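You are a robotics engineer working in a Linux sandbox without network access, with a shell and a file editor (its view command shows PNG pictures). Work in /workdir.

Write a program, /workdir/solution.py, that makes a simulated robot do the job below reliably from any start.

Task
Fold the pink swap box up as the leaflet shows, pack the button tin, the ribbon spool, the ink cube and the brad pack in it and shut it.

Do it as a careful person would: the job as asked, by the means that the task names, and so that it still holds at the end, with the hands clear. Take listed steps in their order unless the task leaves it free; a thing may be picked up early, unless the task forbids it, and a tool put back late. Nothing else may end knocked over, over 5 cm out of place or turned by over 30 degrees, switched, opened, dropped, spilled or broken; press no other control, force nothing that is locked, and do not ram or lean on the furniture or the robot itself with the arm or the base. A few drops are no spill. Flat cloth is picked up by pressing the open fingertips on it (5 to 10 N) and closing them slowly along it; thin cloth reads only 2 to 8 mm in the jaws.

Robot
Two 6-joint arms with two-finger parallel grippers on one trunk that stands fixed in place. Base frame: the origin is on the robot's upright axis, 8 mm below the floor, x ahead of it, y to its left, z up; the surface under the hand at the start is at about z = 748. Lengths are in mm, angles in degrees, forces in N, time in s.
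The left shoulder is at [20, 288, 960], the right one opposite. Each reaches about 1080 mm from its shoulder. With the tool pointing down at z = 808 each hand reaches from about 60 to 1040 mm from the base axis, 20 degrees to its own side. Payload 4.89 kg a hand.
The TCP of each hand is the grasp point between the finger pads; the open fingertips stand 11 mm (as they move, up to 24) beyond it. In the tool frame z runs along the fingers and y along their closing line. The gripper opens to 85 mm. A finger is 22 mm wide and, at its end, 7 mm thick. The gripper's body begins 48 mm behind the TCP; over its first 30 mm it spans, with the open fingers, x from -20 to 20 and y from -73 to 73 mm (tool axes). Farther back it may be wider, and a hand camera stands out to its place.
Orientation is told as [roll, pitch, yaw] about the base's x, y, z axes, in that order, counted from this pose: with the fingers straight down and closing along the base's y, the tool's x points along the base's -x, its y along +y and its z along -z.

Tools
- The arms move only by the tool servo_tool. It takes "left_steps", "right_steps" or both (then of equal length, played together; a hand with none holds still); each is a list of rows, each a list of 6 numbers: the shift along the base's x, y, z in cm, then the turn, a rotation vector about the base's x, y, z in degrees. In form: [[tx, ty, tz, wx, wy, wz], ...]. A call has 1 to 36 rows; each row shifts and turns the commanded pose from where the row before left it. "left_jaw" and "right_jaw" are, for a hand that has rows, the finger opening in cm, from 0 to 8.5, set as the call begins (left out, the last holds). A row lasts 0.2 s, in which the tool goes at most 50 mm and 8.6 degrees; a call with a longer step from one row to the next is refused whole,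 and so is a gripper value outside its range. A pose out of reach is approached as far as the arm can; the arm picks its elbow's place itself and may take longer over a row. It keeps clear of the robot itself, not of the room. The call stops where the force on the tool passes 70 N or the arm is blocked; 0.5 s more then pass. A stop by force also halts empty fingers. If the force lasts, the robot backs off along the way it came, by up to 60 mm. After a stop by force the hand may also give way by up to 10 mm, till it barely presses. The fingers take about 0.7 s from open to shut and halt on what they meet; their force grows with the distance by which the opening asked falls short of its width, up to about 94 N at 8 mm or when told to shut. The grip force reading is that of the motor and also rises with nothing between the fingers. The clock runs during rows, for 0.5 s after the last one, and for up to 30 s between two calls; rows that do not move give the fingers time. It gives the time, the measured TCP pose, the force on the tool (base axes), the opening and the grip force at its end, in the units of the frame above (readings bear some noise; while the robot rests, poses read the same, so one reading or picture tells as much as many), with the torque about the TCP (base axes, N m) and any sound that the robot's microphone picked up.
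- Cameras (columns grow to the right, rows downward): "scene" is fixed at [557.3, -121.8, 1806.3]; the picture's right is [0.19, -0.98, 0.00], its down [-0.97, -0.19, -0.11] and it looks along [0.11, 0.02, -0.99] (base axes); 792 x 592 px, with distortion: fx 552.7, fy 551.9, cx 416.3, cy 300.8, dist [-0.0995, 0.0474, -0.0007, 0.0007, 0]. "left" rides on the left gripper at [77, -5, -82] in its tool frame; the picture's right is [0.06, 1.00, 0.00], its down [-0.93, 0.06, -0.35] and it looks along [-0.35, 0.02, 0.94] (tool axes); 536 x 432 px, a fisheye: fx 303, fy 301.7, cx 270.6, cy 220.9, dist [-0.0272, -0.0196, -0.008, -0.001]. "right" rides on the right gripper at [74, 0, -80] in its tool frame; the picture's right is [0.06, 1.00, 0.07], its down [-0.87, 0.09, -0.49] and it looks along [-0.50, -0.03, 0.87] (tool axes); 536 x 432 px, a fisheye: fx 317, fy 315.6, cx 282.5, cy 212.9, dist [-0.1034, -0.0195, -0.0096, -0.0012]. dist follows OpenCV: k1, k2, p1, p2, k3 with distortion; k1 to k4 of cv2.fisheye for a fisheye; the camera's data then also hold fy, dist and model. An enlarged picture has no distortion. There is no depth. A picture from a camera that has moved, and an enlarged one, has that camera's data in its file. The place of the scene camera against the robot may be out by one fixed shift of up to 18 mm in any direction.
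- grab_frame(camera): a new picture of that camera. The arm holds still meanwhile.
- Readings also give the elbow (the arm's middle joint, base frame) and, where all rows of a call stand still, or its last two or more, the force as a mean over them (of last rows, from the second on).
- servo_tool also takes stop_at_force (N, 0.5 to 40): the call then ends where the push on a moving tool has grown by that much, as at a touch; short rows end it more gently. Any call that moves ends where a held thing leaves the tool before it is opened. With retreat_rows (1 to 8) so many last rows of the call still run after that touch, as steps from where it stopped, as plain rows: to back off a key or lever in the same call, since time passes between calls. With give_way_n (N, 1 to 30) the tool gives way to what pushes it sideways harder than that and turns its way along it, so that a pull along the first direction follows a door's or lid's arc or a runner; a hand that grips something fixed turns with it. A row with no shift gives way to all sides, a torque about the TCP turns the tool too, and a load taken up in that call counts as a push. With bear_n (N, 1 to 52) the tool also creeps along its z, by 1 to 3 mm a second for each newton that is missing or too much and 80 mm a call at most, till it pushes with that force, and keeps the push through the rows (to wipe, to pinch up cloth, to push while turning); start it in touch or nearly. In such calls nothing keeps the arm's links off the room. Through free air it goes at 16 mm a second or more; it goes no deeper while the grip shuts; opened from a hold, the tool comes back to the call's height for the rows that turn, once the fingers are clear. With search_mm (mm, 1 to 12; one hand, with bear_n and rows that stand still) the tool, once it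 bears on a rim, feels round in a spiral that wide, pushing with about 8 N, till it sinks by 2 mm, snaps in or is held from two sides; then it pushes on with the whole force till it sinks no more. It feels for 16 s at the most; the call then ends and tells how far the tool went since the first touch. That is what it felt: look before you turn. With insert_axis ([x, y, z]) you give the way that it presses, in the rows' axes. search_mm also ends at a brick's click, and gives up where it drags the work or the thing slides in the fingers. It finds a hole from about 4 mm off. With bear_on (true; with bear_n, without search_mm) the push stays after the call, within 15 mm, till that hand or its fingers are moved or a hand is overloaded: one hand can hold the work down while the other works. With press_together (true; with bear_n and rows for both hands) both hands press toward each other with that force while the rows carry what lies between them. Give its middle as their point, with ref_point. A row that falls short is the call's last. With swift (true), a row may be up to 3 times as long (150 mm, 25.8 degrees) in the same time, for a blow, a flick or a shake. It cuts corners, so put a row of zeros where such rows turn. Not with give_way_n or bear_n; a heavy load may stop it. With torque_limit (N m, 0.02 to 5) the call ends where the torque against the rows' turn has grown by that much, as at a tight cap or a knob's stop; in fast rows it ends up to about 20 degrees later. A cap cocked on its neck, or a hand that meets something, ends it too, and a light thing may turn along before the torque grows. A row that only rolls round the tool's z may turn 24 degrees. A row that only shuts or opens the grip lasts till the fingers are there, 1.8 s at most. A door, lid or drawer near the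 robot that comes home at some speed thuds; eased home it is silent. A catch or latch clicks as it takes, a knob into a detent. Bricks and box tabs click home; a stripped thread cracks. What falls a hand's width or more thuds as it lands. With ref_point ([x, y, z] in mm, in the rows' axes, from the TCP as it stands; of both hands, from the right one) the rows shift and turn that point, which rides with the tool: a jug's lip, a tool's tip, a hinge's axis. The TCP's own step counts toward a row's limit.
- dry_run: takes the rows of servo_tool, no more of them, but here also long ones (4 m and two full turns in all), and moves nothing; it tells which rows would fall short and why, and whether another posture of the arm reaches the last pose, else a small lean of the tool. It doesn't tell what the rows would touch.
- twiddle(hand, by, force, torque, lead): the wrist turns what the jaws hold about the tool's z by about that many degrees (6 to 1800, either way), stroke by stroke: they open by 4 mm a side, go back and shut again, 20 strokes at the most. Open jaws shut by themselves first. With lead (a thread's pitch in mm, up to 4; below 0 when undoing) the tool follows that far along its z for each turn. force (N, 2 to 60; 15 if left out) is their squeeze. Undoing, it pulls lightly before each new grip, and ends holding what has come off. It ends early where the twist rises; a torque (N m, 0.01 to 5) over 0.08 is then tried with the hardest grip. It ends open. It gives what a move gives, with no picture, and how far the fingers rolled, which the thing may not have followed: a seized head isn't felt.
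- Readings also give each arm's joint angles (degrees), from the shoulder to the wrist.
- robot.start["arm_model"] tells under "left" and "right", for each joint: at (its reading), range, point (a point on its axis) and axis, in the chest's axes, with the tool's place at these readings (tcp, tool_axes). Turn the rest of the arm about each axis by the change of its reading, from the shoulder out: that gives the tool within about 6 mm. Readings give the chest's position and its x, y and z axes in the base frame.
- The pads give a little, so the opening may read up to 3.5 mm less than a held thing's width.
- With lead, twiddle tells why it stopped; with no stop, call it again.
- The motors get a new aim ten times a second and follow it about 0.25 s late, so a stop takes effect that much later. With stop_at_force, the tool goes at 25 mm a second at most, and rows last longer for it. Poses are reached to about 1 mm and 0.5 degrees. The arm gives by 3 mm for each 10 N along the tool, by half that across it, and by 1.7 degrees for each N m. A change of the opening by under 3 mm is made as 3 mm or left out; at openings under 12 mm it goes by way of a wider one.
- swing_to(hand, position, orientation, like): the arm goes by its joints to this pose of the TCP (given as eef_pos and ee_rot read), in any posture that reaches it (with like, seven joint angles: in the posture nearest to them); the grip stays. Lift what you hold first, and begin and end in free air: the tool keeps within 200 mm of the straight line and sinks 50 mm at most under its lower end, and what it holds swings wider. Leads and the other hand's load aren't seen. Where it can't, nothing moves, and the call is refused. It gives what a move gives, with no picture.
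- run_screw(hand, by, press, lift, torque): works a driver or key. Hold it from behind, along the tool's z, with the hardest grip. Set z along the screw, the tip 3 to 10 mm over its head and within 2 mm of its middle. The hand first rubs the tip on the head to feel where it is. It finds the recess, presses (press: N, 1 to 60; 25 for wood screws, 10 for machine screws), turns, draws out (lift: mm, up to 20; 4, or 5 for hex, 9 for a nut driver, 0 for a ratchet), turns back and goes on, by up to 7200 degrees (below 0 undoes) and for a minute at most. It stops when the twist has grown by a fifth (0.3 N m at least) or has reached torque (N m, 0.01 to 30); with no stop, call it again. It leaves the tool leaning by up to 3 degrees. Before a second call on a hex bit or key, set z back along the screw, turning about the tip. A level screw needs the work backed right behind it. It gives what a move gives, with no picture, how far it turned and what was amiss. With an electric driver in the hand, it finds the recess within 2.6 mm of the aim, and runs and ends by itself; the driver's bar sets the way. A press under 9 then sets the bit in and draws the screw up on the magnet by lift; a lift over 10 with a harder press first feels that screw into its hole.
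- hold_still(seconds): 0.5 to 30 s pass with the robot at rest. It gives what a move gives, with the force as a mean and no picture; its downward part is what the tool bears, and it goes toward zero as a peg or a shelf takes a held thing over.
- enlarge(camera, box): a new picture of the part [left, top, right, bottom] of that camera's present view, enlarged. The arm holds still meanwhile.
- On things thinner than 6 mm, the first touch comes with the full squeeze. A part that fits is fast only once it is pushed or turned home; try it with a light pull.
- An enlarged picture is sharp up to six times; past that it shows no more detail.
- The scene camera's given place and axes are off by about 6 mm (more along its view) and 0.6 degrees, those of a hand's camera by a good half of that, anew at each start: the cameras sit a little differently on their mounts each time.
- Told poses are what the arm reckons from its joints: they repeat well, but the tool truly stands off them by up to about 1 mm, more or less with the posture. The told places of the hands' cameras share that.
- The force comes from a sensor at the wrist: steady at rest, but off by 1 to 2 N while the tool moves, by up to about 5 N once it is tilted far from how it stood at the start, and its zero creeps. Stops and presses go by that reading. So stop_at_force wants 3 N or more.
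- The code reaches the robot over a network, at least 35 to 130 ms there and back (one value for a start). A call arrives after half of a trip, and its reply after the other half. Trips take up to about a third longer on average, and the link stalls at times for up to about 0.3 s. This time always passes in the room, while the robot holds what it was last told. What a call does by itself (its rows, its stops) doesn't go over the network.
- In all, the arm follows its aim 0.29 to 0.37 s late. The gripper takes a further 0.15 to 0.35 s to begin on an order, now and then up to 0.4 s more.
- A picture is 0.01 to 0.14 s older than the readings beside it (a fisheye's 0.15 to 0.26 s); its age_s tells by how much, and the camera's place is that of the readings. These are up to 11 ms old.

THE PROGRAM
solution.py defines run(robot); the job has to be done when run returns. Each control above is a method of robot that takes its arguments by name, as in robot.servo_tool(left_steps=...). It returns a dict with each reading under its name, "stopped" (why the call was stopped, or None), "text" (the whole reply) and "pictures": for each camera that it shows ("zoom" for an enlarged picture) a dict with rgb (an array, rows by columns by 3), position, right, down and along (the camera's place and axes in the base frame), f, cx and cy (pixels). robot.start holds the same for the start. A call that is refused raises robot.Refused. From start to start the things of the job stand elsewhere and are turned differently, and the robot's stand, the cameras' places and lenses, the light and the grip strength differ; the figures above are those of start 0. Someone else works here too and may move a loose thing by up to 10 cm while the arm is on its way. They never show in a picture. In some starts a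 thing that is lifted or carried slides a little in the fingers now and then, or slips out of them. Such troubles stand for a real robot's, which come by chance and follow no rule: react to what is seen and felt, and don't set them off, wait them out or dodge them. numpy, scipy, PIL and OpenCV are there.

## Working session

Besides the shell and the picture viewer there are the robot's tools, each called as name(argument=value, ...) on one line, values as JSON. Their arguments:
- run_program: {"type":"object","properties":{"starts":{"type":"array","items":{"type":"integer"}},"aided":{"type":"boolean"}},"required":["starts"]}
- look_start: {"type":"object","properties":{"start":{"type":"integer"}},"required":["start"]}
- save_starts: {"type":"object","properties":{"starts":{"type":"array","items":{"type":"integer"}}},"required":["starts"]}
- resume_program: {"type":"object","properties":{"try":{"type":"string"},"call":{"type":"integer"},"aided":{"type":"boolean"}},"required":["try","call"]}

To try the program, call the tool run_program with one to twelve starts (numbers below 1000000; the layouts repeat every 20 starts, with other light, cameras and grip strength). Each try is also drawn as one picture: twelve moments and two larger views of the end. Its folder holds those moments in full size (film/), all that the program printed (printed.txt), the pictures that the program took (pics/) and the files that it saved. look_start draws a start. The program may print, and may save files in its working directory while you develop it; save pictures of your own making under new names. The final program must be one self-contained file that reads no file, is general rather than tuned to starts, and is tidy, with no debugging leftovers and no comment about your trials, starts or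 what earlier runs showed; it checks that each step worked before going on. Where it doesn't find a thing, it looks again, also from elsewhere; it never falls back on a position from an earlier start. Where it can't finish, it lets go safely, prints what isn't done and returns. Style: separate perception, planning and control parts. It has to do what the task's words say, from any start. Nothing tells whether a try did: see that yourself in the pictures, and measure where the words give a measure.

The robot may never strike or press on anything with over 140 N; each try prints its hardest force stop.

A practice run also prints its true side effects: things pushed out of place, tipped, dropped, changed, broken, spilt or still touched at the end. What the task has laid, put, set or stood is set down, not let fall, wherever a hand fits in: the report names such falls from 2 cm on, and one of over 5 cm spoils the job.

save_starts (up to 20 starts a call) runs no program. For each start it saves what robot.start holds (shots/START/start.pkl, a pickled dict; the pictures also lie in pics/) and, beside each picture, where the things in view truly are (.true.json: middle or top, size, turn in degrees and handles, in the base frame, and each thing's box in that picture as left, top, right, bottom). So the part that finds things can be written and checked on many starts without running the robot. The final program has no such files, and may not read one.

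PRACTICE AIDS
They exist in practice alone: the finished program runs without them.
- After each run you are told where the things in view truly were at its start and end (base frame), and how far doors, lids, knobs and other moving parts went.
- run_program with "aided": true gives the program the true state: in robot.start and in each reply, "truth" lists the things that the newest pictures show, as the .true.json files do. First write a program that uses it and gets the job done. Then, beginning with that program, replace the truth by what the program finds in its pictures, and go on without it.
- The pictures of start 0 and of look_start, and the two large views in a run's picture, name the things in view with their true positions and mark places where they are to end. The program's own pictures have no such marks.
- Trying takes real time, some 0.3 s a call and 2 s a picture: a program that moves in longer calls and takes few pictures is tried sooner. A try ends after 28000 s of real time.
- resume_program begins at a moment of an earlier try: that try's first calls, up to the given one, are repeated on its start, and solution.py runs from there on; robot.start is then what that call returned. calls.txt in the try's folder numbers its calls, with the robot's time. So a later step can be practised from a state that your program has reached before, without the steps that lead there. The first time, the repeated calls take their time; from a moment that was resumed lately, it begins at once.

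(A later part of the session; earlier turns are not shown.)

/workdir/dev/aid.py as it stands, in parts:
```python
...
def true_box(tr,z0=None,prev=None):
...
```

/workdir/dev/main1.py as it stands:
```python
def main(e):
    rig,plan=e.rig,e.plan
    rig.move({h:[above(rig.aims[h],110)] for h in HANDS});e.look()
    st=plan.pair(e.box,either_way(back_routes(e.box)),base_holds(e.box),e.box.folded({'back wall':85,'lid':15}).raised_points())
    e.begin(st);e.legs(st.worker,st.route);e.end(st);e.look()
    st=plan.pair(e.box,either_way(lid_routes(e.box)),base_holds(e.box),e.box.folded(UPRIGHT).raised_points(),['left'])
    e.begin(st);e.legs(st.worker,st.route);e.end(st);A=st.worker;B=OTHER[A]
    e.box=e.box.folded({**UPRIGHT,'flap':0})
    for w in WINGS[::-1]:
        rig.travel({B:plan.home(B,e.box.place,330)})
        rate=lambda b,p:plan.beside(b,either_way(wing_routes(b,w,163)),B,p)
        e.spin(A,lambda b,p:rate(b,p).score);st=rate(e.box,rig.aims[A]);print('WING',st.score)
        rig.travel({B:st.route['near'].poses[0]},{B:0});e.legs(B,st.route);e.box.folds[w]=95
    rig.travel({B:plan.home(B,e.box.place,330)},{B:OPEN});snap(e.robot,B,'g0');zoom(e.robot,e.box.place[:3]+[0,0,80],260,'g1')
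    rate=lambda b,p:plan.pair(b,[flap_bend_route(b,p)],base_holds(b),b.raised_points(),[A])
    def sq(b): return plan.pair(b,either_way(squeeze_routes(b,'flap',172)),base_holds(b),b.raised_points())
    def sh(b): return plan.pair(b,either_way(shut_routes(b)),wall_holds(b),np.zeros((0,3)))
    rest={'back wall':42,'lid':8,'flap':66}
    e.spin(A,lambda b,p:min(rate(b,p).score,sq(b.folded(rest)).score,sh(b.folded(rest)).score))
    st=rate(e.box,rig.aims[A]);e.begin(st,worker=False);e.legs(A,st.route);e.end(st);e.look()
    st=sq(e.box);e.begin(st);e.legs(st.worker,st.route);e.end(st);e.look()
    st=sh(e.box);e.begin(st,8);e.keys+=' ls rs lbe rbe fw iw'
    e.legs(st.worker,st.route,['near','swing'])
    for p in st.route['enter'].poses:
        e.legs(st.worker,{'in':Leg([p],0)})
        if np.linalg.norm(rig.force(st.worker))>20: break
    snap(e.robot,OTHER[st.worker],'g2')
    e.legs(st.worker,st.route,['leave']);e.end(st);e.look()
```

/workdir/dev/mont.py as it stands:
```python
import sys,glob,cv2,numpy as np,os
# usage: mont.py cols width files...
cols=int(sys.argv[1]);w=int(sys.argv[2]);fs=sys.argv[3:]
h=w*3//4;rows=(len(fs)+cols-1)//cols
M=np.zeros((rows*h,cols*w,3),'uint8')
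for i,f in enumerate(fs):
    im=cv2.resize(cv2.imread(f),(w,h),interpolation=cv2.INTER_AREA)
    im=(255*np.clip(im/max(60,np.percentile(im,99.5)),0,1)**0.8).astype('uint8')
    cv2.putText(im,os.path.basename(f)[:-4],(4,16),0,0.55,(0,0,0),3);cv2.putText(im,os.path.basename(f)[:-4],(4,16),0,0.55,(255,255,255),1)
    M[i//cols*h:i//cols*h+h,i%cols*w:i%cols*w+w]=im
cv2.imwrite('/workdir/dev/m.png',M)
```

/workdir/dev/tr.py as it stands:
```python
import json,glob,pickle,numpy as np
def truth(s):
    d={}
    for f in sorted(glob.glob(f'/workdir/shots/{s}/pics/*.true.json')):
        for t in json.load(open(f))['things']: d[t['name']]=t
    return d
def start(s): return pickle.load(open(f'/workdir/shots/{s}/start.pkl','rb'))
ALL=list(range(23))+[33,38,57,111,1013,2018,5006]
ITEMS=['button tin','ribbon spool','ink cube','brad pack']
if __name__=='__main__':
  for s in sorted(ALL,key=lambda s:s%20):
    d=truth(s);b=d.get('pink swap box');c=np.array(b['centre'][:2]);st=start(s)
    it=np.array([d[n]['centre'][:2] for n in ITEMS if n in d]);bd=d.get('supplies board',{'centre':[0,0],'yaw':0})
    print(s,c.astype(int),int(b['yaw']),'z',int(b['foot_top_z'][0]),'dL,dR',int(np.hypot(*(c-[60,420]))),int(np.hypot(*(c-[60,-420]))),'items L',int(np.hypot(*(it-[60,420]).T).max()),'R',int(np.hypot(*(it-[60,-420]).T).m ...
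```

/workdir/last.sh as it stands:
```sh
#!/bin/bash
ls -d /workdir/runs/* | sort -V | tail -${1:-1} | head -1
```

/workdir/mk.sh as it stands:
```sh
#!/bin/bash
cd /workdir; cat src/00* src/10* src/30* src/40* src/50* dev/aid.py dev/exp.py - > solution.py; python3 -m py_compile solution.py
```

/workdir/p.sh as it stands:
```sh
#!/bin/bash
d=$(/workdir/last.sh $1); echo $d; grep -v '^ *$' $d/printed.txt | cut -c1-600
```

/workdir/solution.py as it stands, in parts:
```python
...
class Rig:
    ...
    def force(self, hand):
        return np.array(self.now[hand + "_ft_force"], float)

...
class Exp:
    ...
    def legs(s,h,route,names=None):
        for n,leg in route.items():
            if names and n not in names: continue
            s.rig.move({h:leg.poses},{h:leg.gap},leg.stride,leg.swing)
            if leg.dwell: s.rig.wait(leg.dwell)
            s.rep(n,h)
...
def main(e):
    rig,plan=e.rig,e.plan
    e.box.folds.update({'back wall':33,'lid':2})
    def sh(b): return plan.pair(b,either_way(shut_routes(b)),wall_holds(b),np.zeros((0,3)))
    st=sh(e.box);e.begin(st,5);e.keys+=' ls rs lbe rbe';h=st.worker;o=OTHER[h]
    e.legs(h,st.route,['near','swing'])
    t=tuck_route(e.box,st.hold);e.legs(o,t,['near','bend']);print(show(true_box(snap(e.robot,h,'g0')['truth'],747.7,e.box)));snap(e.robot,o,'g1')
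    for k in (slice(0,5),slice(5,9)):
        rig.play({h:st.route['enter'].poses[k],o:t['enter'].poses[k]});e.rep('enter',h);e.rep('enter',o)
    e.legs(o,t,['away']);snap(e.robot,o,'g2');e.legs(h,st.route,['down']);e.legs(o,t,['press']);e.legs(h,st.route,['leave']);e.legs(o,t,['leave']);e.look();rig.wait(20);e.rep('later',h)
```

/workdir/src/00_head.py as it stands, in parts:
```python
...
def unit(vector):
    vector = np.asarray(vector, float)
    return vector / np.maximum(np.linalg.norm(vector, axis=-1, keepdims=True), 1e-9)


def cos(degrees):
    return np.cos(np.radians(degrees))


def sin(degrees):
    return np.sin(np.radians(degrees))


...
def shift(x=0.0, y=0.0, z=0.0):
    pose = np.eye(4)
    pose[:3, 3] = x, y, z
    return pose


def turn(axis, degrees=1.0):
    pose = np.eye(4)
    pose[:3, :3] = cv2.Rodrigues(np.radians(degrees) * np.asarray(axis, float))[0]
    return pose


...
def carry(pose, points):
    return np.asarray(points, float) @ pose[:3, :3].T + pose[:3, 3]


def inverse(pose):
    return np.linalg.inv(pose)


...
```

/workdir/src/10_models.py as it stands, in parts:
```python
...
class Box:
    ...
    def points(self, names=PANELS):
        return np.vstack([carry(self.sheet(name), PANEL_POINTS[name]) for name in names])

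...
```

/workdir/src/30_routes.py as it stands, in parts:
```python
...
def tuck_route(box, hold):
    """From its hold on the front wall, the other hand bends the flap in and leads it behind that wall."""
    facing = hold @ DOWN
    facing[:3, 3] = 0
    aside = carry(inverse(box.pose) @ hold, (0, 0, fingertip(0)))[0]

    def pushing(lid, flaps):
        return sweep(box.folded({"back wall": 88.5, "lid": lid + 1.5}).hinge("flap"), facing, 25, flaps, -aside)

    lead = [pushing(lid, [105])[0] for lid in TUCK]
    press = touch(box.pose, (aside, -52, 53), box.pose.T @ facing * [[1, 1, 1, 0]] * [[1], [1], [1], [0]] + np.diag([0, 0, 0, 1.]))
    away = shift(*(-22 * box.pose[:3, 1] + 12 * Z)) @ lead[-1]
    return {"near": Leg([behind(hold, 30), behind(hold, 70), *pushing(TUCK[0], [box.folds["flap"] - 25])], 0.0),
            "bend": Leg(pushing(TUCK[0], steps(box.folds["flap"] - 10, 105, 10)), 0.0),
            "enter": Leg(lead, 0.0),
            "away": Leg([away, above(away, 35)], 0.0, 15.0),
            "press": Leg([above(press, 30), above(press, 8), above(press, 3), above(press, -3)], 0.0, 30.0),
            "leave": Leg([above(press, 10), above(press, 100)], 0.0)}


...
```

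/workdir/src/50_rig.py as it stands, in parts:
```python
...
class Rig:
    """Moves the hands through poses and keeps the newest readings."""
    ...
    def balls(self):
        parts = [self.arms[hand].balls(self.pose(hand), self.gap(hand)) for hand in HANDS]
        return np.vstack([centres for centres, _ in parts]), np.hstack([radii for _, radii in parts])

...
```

resume_program(try="025_start0", call=160, aided=true)

```text
start 0: the program ran to its end; ended at 388 s after 22 calls; force stops 0; side effects: none; picture: runs/028_start0/film.png
truly, at the start (base frame, mm): pink swap box middle [647.0, 40.0, 749.0], turned -36.0 degrees; button tin middle [781.0, -318.0, 763.0], turned -160.0 degrees; pink swap box inside top [648.0, 41.0, 751.0], turned -36.0 degrees; ribbon spool middle [644.0, -390.0, 763.0], turned 150.0 degrees; ink cube middle [686.0, -268.0, 763.0], turned -159.0 degrees; brad pack middle [728.0, -400.0, 762.0], turned 73.0 degrees; pink swap box left side middle [553.0, 108.0, 749.0], turned to 0.0 degrees (shut 90.0, open 0.0); pink swap box left back ear middle [615.0, 194.0, 749.0], turned to 0.0 degrees (shut 90.0, open 0.0); pink swap box left front ear middle [490.0, 21.0, 749.0], turned to -0.0 degrees (shut 90.0, open 0.0); pink swap box back wall middle [710.0, 126.0, 749.0], turned to -0.0 degrees (shut 90.0, open 0.0); pink swap box front wall middle [585.0, -47.0, 749.0], turned to -0.0 degrees (shut 90.0, open 0.0); pink swap box left lid wing middle [685.0, 274.0, 749.0], turned to 0.0 degrees (shut 90.0, open 0.0); supplies board middle [711.0, -353.0, 750.0], turned 154.0 degrees; pink swap box wall top middle [568.0, -70.0, 749.0], turned to -0.0 degrees (shut 90.0, open 0.0); pink swap box inner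 wall middle [552.0, -92.0, 749.0], turned to -0.0 degrees (shut 90.0, open 0.0); pink swap box lid middle [770.0, 209.0, 749.0], turned to 0.0 degrees (shut 90.0, open 0.0)
truly, at the end (base frame, mm): pink swap box middle [646.0, 64.0, 749.0], turned 9.0 degrees; button tin middle [781.0, -318.0, 763.0], turned -160.0 degrees; pink swap box inside top [645.0, 66.0, 751.0], turned 9.0 degrees; ribbon spool middle [644.0, -390.0, 763.0], turned 150.0 degrees; ink cube middle [686.0, -268.0, 763.0], turned -159.0 degrees; brad pack middle [728.0, -400.0, 762.0], turned 73.0 degrees; pink swap box lid flap middle [634.0, 142.0, 945.0], turned to 68.0 degrees (shut 90.0, open 0.0); pink swap box left lid wing middle [547.0, 137.0, 865.0], turned to 90.9 degrees (shut 90.0, open 0.0); pink swap box lid middle [630.0, 169.0, 864.0], turned to 46.1 degrees (shut 90.0, open 0.0); pink swap box right lid wing middle [719.0, 163.0, 865.0], turned to 90.2 degrees (shut 90.0, open 0.0); pink swap box left back ear middle [572.0, 133.0, 773.0], turned to 88.3 degrees (shut 90.0, open 0.0); pink swap box wall top middle [657.0, -14.0, 799.0], turned to 94.8 degrees (shut 90.0, open 0.0); pink swap box back wall middle [631.0, 161.0, 768.0], turned to 49.8 degrees (shut 90.0, open 0.0); pink swap box left side middle [556.0, 51.0, 774.0], turned to 91.4 degrees (shut 90.0, open 0.0); pink swap box front wall middle [658.0, -17.0, 774.0], turned to 89.5 degrees (shut 90.0, open 0.0); pink swap box inner wall middle [657.0, -10.0, 774.0], turned to 84.4 degrees (shut 90.0, open 0.0)
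truly, parts that move: pink swap box left side turns from 90 (shut) to 0 (open) degrees: 0 at the start, 0 to 91.5 on the way, 91.4 at the end; pink swap box left back ear turns from 90 (shut) to 0 (open) degrees: 0 at the start, 0 to 90 on the way, 88.3 at the end; pink swap box left front ear turns from 90 (shut) to 0 (open) degrees: -0 at the start, -0 to 89.6 on the way, 89.6 at the end; pink swap box back wall turns from 90 (shut) to 0 (open) degrees: -0 at the start, -0 to 90.5 on the way, 49.8 at the end; pink swap box front wall turns from 90 (shut) to 0 (open) degrees: -0 at the start, -0 to 90.5 on the way, 89.5 at the end; pink swap box left lid wing turns from 90 (shut) to 0 (open) degrees: 0 at the start, 0 to 156.7 on the way, 90.9 at the end; pink swap box wall top turns from 90 (shut) to 0 (open) degrees: -0 at the start, -0 to 94.8 on the way, 94.8 at the end; pink swap box inner wall turns from 90 (shut) to 0 (open) degrees: -0 at the start, -0 to 98.1 on the way, 84.4 at the end
```

```bash
cd /workdir; ./p.sh | cut -c1-170; python3 dev/mont.py 3 450 $(./last.sh)/{g0,g1,g2,f01,f02,f03}.jpg
```

```text
/workdir/runs/028_start0
STAGE left 36 [-20.  -81.4  54.2] [-0.   0.6 -0.8]
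hold [-0.4 -3.6  8.4] 0.0 [649.9  36.1 747.7  10. ] t0 l=2 f=68 rw=91 t=344 
near [-0.6 -0.1  0.4] 85.2 [649.7  37.1 747.7  10. ] t0 l=2 f=68 ls=92 rs=90 lw=92 rw=91 t=345 
swing [-0.9 -0.8  1.8] 85.2 [649.3  37.7 747.7   9.6] t0 bw=90 l=59 f=68 lbe=90 rbe=90 lw=92 t=350 
near [ 0.2 -2.2  1.2] 0.0 [649.7  36.4 747.7   9.7] t0 bw=90 l=59 f=68 ls=92 rs=90 lbe=90 rbe=90 lw=92 rw=91 t=352 
bend [ 0.4 -4.4  3.1] 0.0 [649.3  39.3 747.7   9.6] t0 bw=90 l=63 f=93 lbe=90 rbe=90 lw=92 rw=91 t=354 
[649.3  39.3 747.7   9.6] t0 fw=90 wt=81 iw=98 bw=90 l=63 f=93 lbe=90 rbe=90 lw=92 rw=91
enter [-0.1  1.9 -0.9] 85.2 [649.3  39.3 747.7   9.6] t0 bw=90 l=71 f=93 lbe=90 rbe=90 lw=92 rw=91 t=355 
enter [ 0.1 -4.   3. ] 0.0 [649.3  39.3 747.7   9.6] t0 bw=90 l=71 f=93 lbe=90 rbe=90 lw=92 rw=91 t=355 
enter [-0.5  1.8  3. ] 85.7 [650.   38.3 747.7   9.1] t0 bw=90 l=74 f=95 lbe=90 rbe=90 lw=92 rw=91 t=357 
enter [ 1.4 -5.3  4.9] 0.0 [650.   38.3 747.7   9.1] t0 bw=90 l=74 f=95 lbe=90 rbe=90 lw=92 rw=91 t=357 
away [ 0.5 -1.9  1.4] 0.0 [650.   38.  747.7   9.1] t0 bw=90 l=74 f=94 lbe=90 rbe=90 lw=92 rw=91 t=358 
down [-6.4  3.8 33.5] 85.7 [650.   37.7 747.7   9.1] t0 bw=86 l=79 f=89 lbe=90 rbe=89 lw=92 rw=91 t=360 
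press [ -0.9 -35.6  36.4] 0.0 [650.7  43.3 747.7   9.4] t0 bw=86 l=79 f=91 lbe=89 rbe=89 lw=91 rw=91 t=362 
leave [-0.6 -0.3 -0.4] 85.2 [647.6  52.6 747.7   9. ] t0 bw=86 l=81 f=106 ls=91 rs=90 lw=91 rw=90 t=364 
leave [ 0.3 -2.2  1.2] 0.0 [645.9  64.1 747.7   8.4] t0 bw=60 l=51 f=68 ls=91 lbe=89 lw=91 rw=90 t=366 
LOOK [645.6  64.  747.7   8.8] t0 fw=90 wt=95 iw=84 bw=50 l=46 f=68 ls=91 rs=90 lfe=90 rfe=88 lbe=88 rbe=88 lw=91 rw=90
later [-0.5 -0.5  0.1] 85.2 [645.6  64.  747.7   8.8] t0 bw=50 l=46 f=68 ls=91 lbe=88 lw=91 rw=90 t=388 
68.72148370742798                                                                                                                                                         
```

View /workdir/dev/m.png

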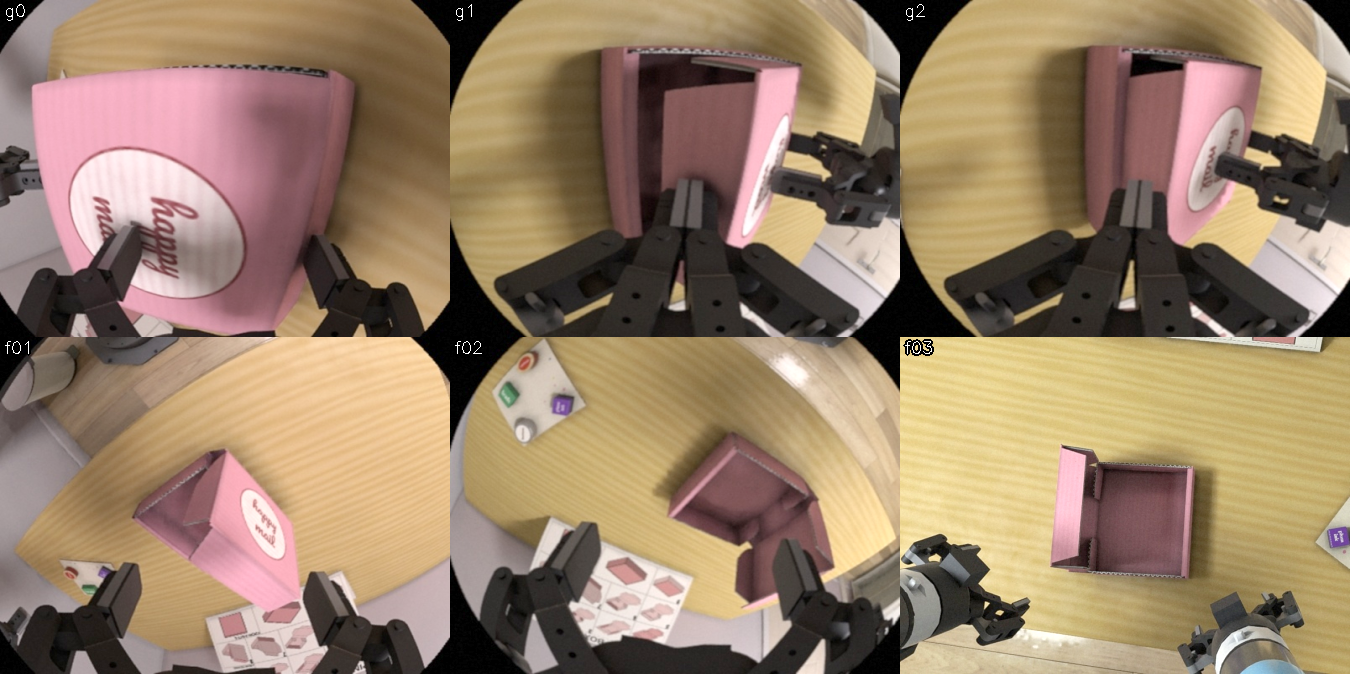

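```bash
cd /workdir; sed -i 's/pushing(lid, \[105\])/pushing(lid, [124])/; s/- 10, 105, 10/- 10, 124, 10/; s/hinge("flap"), facing, 25,/hinge("flap"), facing, 27,/' src/30_routes.py; python3 - <<'EOF'
s=open('solution.py').read();s=s[s.index('def main(e)'):]
s=s.replace("e.legs(o,t,['press']);","\n    if rig.force(h)[2]>15: return\n    e.legs(o,t,['press']);")
open('dev/main1.py','w').write(s)
EOF
./mk.sh < dev/main1.py
```

```text
(no output)
```

resume_program(try="025_start0", call=160, aided=true)

```text
start 0: the program ran to its end; ended at 388 s after 22 calls; force stops 0; side effects: none; picture: runs/029_start0/film.png
truly, at the start (base frame, mm): pink swap box middle [647.0, 40.0, 749.0], turned -36.0 degrees; button tin middle [781.0, -318.0, 763.0], turned -160.0 degrees; pink swap box inside top [648.0, 41.0, 751.0], turned -36.0 degrees; ribbon spool middle [644.0, -390.0, 763.0], turned 150.0 degrees; ink cube middle [686.0, -268.0, 763.0], turned -159.0 degrees; brad pack middle [728.0, -400.0, 762.0], turned 73.0 degrees; pink swap box left side middle [553.0, 108.0, 749.0], turned to 0.0 degrees (shut 90.0, open 0.0); pink swap box left back ear middle [615.0, 194.0, 749.0], turned to 0.0 degrees (shut 90.0, open 0.0); pink swap box left front ear middle [490.0, 21.0, 749.0], turned to -0.0 degrees (shut 90.0, open 0.0); pink swap box back wall middle [710.0, 126.0, 749.0], turned to -0.0 degrees (shut 90.0, open 0.0); pink swap box front wall middle [585.0, -47.0, 749.0], turned to -0.0 degrees (shut 90.0, open 0.0); pink swap box left lid wing middle [685.0, 274.0, 749.0], turned to 0.0 degrees (shut 90.0, open 0.0); supplies board middle [711.0, -353.0, 750.0], turned 154.0 degrees; pink swap box wall top middle [568.0, -70.0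, 749.0], turned to -0.0 degrees (shut 90.0, open 0.0); pink swap box inner wall middle [552.0, -92.0, 749.0], turned to -0.0 degrees (shut 90.0, open 0.0); pink swap box lid middle [770.0, 209.0, 749.0], turned to 0.0 degrees (shut 90.0, open 0.0)
truly, at the end (base frame, mm): pink swap box middle [650.0, 33.0, 749.0], turned 9.0 degrees; button tin middle [781.0, -318.0, 763.0], turned -160.0 degrees; pink swap box inside top [650.0, 35.0, 751.0], turned 9.0 degrees; ribbon spool middle [644.0, -390.0, 763.0], turned 150.0 degrees; ink cube middle [686.0, -268.0, 763.0], turned -159.0 degrees; brad pack middle [728.0, -400.0, 762.0], turned 73.0 degrees; pink swap box wall top middle [663.0, -44.0, 800.0], turned to 81.2 degrees (shut 90.0, open 0.0); pink swap box back wall middle [637.0, 115.0, 774.0], turned to 87.6 degrees (shut 90.0, open 0.0); pink swap box left side middle [560.0, 19.0, 774.0], turned to 91.4 degrees (shut 90.0, open 0.0); pink swap box left lid wing middle [564.0, 24.0, 777.0], turned to 91.1 degrees (shut 90.0, open 0.0); pink swap box front wall middle [663.0, -47.0, 774.0], turned to 89.5 degrees (shut 90.0, open 0.0); pink swap box inner wall middle [662.0, -40.0, 776.0], turned to 97.9 degrees (shut 90.0, open 0.0); pink swap box lid flap middle [661.0, -36.0, 772.0], turned to 85.1 degrees (shut 90.0, open 0.0); pink swap box lid middle [649.0, 40.0, 796.0], turned to 94.6 degrees (shut 90.0, open 0.0); pink swap box right lid wing middle [735.0, 52.0, 777.0], turned to 90.4 degrees (shut 90.0, open 0.0); pink swap box right side middle [740.0, 48.0, 774.0], turned to 90.1 degrees (shut 90.0, open 0.0)
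truly, parts that move: pink swap box left side turns from 90 (shut) to 0 (open) degrees: 0 at the start, 0 to 91.5 on the way, 91.4 at the end; pink swap box left back ear turns from 90 (shut) to 0 (open) degrees: 0 at the start, 0 to 90 on the way, 89.5 at the end; pink swap box left front ear turns from 90 (shut) to 0 (open) degrees: -0 at the start, -0 to -0 on the way, -0 at the end; pink swap box back wall turns from 90 (shut) to 0 (open) degrees: -0 at the start, -0 to 90.5 on the way, 87.6 at the end; pink swap box front wall turns from 90 (shut) to 0 (open) degrees: -0 at the start, -0 to 89.6 on the way, 89.5 at the end; pink swap box left lid wing turns from 90 (shut) to 0 (open) degrees: 0 at the start, 0 to 91.5 on the way, 91.1 at the end; pink swap box wall top turns from 90 (shut) to 0 (open) degrees: -0 at the start, -0 to 81.2 on the way, 81.2 at the end; pink swap box inner wall turns from 90 (shut) to 0 (open) degrees: -0 at the start, -0 to 98 on the way, 97.9 at the end
```

```bash
cd /workdir; ./p.sh | cut -c1-170; python3 dev/mont.py 3 450 $(./last.sh)/{g0,g1,g2,f01,f02,f03}.jpg
```

```text
/workdir/runs/029_start0
STAGE left 36 [-20.  -81.4  54.2] [-0.   0.6 -0.8]
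hold [ 1.4 -2.5  8.8] 0.0 [649.9  36.1 747.7  10. ] t0 l=2 f=68 lw=92 rw=91 t=343 
near [-0.6 -0.4  0.3] 85.2 [649.9  37.1 747.7  10. ] t0 l=2 f=68 ls=92 rs=90 lbe=88 lw=92 rw=91 t=345 
swing [-0.8 -0.3  2.2] 85.2 [649.7  37.3 747.7   9.6] t0 bw=90 l=59 f=68 lbe=90 rbe=90 lw=92 rw=91 t=350 
near [-0.2 -1.9  1.8] 0.0 [650.   35.7 747.7   9.8] t0 bw=90 l=59 f=68 ls=92 rs=90 lbe=90 rbe=90 lw=92 rw=91 t=351 
bend [-0.8 -7.3  4.2] 0.0 [649.3  39.3 747.7   9.4] t0 bw=87 l=65 f=109 lbe=90 rbe=89 lw=92 rw=91 t=354 
[649.3  39.3 747.7   9.4] t0 fw=90 wt=81 iw=98 bw=87 l=65 f=109 lbe=90 rbe=89 lw=92 rw=91
enter [-0.3  5.9 -2.5] 85.2 [649.3  37.7 747.7   9.4] t0 bw=85 l=75 f=114 lbe=89 rbe=89 lw=91 rw=91 t=355 
enter [ 0.4 -7.5  4.1] 0.0 [649.3  37.7 747.7   9.4] t0 bw=85 l=75 f=114 lbe=89 rbe=89 lw=91 rw=91 t=355 
enter [-0.3  5.8 -1.4] 85.7 [649.7  38.3 747.7   9.4] t1 bw=86 l=81 f=116 lbe=90 rbe=89 lw=91 rw=90 t=357 
enter [ 0.5 -8.3  3.2] 0.0 [649.7  38.3 747.7   9.4] t1 bw=86 l=81 f=116 lbe=90 rbe=89 lw=91 rw=90 t=357 
away [ 0.  -1.7  1.2] 0.0 [650.   35.3 747.7   9.1] t0 bw=86 l=79 f=92 lbe=90 rbe=89 lw=91 rw=90 t=358 
down [0.1 0.3 1. ] 85.2 [650.   33.3 747.7   9.1] t0 bw=87 l=92 f=88 lbe=90 rbe=89 lw=91 rw=90 t=360 
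press [ 0.4 -1.7  2.5] 0.0 [650.   33.3 747.7   9.1] t0 bw=88 l=94 f=85 lbe=90 rbe=90 lw=91 rw=90 t=362 
leave [-0.5 -0.3 -0.1] 85.2 [650.   33.4 747.7   9.1] t0 bw=88 l=95 f=85 ls=91 rs=90 lw=91 rw=90 t=364 
leave [ 0.2 -2.   1. ] 0.0 [650.1  33.4 747.7   9.1] t0 bw=88 l=95 f=85 ls=91 lbe=90 rbe=90 lw=91 t=365 
LOOK [650.   33.4 747.7   9.1] t0 fw=90 wt=81 iw=98 bw=88 l=95 f=85 ls=91 rs=90 lfe=88 rfe=88 lbe=90 rbe=90 lw=91 rw=90
later [-0.5 -0.4  0.3] 85.2 [650.   33.4 747.7   9.1] t0 bw=88 l=95 f=85 ls=91 rs=90 lw=91 rw=90 t=388 
68.47340226173401                                                                                                                                                         
```

```bash
cd /workdir; cat > src/20_see.py <<'EOF'
# ======================================================================================
# Perception: pictures
# ======================================================================================

class View:
    """One picture, with the camera's place and the parts of the arms that may hide things."""

    def __init__(self, camera, picture, balls, mounts):
        self.camera, self.picture, self.balls, self.mounts = camera, picture, balls, mounts
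        self.rgb = cv2.GaussianBlur(picture["rgb"].astype(np.float32), (0, 0), 0.7)
        self.told = np.eye(4)
        self.told[:3] = np.column_stack([picture[key] for key in ("right", "down", "along", "position")])
        self.clear = self.unmasked()

    @property
    def pose(self):
        """The told pose, put right by what has been found out about this camera's mount."""
        error = self.mounts[self.camera].reshape(2, 3)
        move, spin = error @ self.told[:3, :3] if self.camera == "scene" else error
        return self.told @ shift(*move) @ turn(spin)

    def project(self, points):
        x, y, z = np.moveaxis(carry(inverse(self.pose), points), -1, 0)
        lens, spread = self.picture, np.maximum(np.hypot(x, y), 1e-9)
        k = np.zeros(5) if lens.get("dist") is None else lens["dist"]
        angle = np.arctan2(spread, z)
        if lens.get("model") == "fisheye":
            scale = np.where(angle < 1.1, angle * np.polyval([*k[3::-1], 1], angle ** 2), 9) / spread
            u, v = x * scale, y * scale
        else:
            x, y = (np.tan(np.minimum(angle, 1.2)) / spread * part for part in (x, y))
            square = x * x + y * y
            scale = np.polyval([k[4], k[1], k[0], 1], np.minimum(square, 1.3))
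            u = x * scale + 2 * k[2] * x * y + k[3] * (square + 2 * x * x)
            v = y * scale + 2 * k[3] * x * y + k[2] * (square + 2 * y * y)
        return np.stack([lens["f"] * u + lens["cx"], (lens.get("fy") or lens["f"]) * v + lens["cy"]], axis=-1)

    def unmasked(self):
        """1 where the picture shows the room, 0 where it shows the robot or the lens's dark rim."""
        clear = np.ones(self.rgb.shape[:2], np.float32)
        ring = np.arange(0, 360, 15)[:, None]
        if self.picture.get("model") == "fisheye":
            rim = self.project(carry(self.pose, sin(54) * (cos(ring) * X + sin(ring) * Y) + cos(54) * Z))
            clear = cv2.fillPoly(0 * clear, [rim.astype(np.int32)], 1.0)
        eye = self.pose[:3, 3]
        for centre, radius in zip(*self.balls):
            sight = unit(centre - eye)
            if np.linalg.norm(centre - eye) > 2 * radius and sight @ self.pose[:3, 2] > 0.3:
                side = unit(np.cross(sight, self.pose[:3, 0]))
                rim = self.project(centre + (radius + 3) * (cos(ring) * side + sin(ring) * np.cross(sight, side)))
                cv2.fillPoly(clear, [np.clip(rim, -5000, 5000).astype(np.int32)], 0.0)
        return clear

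    def sample(self, image, points):
        pixels = self.project(points).astype(np.float32)
        found = cv2.remap(image, pixels.reshape(len(pixels), -1, 2), None, cv2.INTER_LINEAR)
        return found.reshape(pixels.shape[:-1] + image.shape[2:])

    def shows(self, points):
        return self.sample(self.clear, points) > 0.99


def level_grid(centre, half, cell):
    """Points on a level square about a centre; the first index runs along x, the second along y."""
    x, y = np.meshgrid(*2 * [np.arange(-half, half + cell / 2, cell)], indexing="ij")
    return np.stack([x, y, 0 * x], axis=-1) + centre


def chroma(rgb):
    """Redness and blueness, which hardly change with the brightness."""
    logs = np.log(rgb + 6)
    return np.stack([logs[..., 0] - logs[..., 1], logs[..., 2] - logs[..., 1]], axis=-1)


EOF
cat > dev/off.py <<'EOF'
import sys,glob,os;sys.path.insert(0,'/workdir/dev')
for f in sorted(glob.glob('/workdir/src/*.py'))+['/workdir/dev/aid.py']: exec(compile(open(f).read(),f,'exec'))
import tr
class Fake:
    def __init__(s,st): s.start=st
def start_views(n):
    st=tr.start(n);rig=Rig(Fake(st));m={c:np.zeros(6) for c in st['pictures']}
    return [View(c,p,rig.balls(),m) for c,p in st['pictures'].items()],true_box(list(tr.truth(n).values())),rig
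def tile(ims,cols,name='/workdir/dev/m.png'):
    ims=[np.clip(i,0,255).astype('uint8') for i in ims];ims=[np.dstack([i]*3) if i.ndim==2 else i for i in ims];ims+=[0*ims[0]]*(-len(ims)%cols)
    cv2.imwrite(name,np.vstack([np.hstack(ims[i:i+cols]) for i in range(0,len(ims),cols)])[...,::-1])
EOF
python3 - <<'EOF'
exec(open('/workdir/dev/off.py').read())
np.set_printoptions(precision=2)
P=np.full((500,600,3),255,'uint8');ims=[]
for n in tr.ALL:
    vs,b,rig=start_views(n);T=tr.truth(n);it=np.array([T[k]['centre'] for k in tr.ITEMS if k in T])
    for v in vs:
        out=[]
        for pts,col in((b.points(),(255,0,255)),(carry(b.pose,[(s*165,y,0) for s in(1,-1) for y in range(-100,300,10)]),(200,150,0)),(it.mean(0)+np.random.randn(60,3)*[8,8,0]-[0,0,9],(0,0,255))):
            ok=v.shows(pts)
            if ok.sum()>20:
                c=np.median(chroma(v.sample(v.rgb,pts)[ok]),0);p=(int(150+c[0]*700),int(150-c[1]*330));cv2.circle(P,p,3,col,-1);out.append(p)
        for p in out[1:2]: cv2.line(P,out[0],p,(200,200,200))
        if n in(2,9,20): ims.append(cv2.resize(v.rgb*1.3+(1-v.clear)[...,None]*[0,50,0],(330,250)))
cv2.line(P,(150,0),(150,500),0);cv2.line(P,(0,150),(600,150),0)
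tile(ims,3);a=cv2.imread('/workdir/dev/m.png');cv2.imwrite('/workdir/dev/m.png',np.hstack([a,cv2.resize(P[...,::-1],(800,750))]))
EOF
```

```text
(no output)
```

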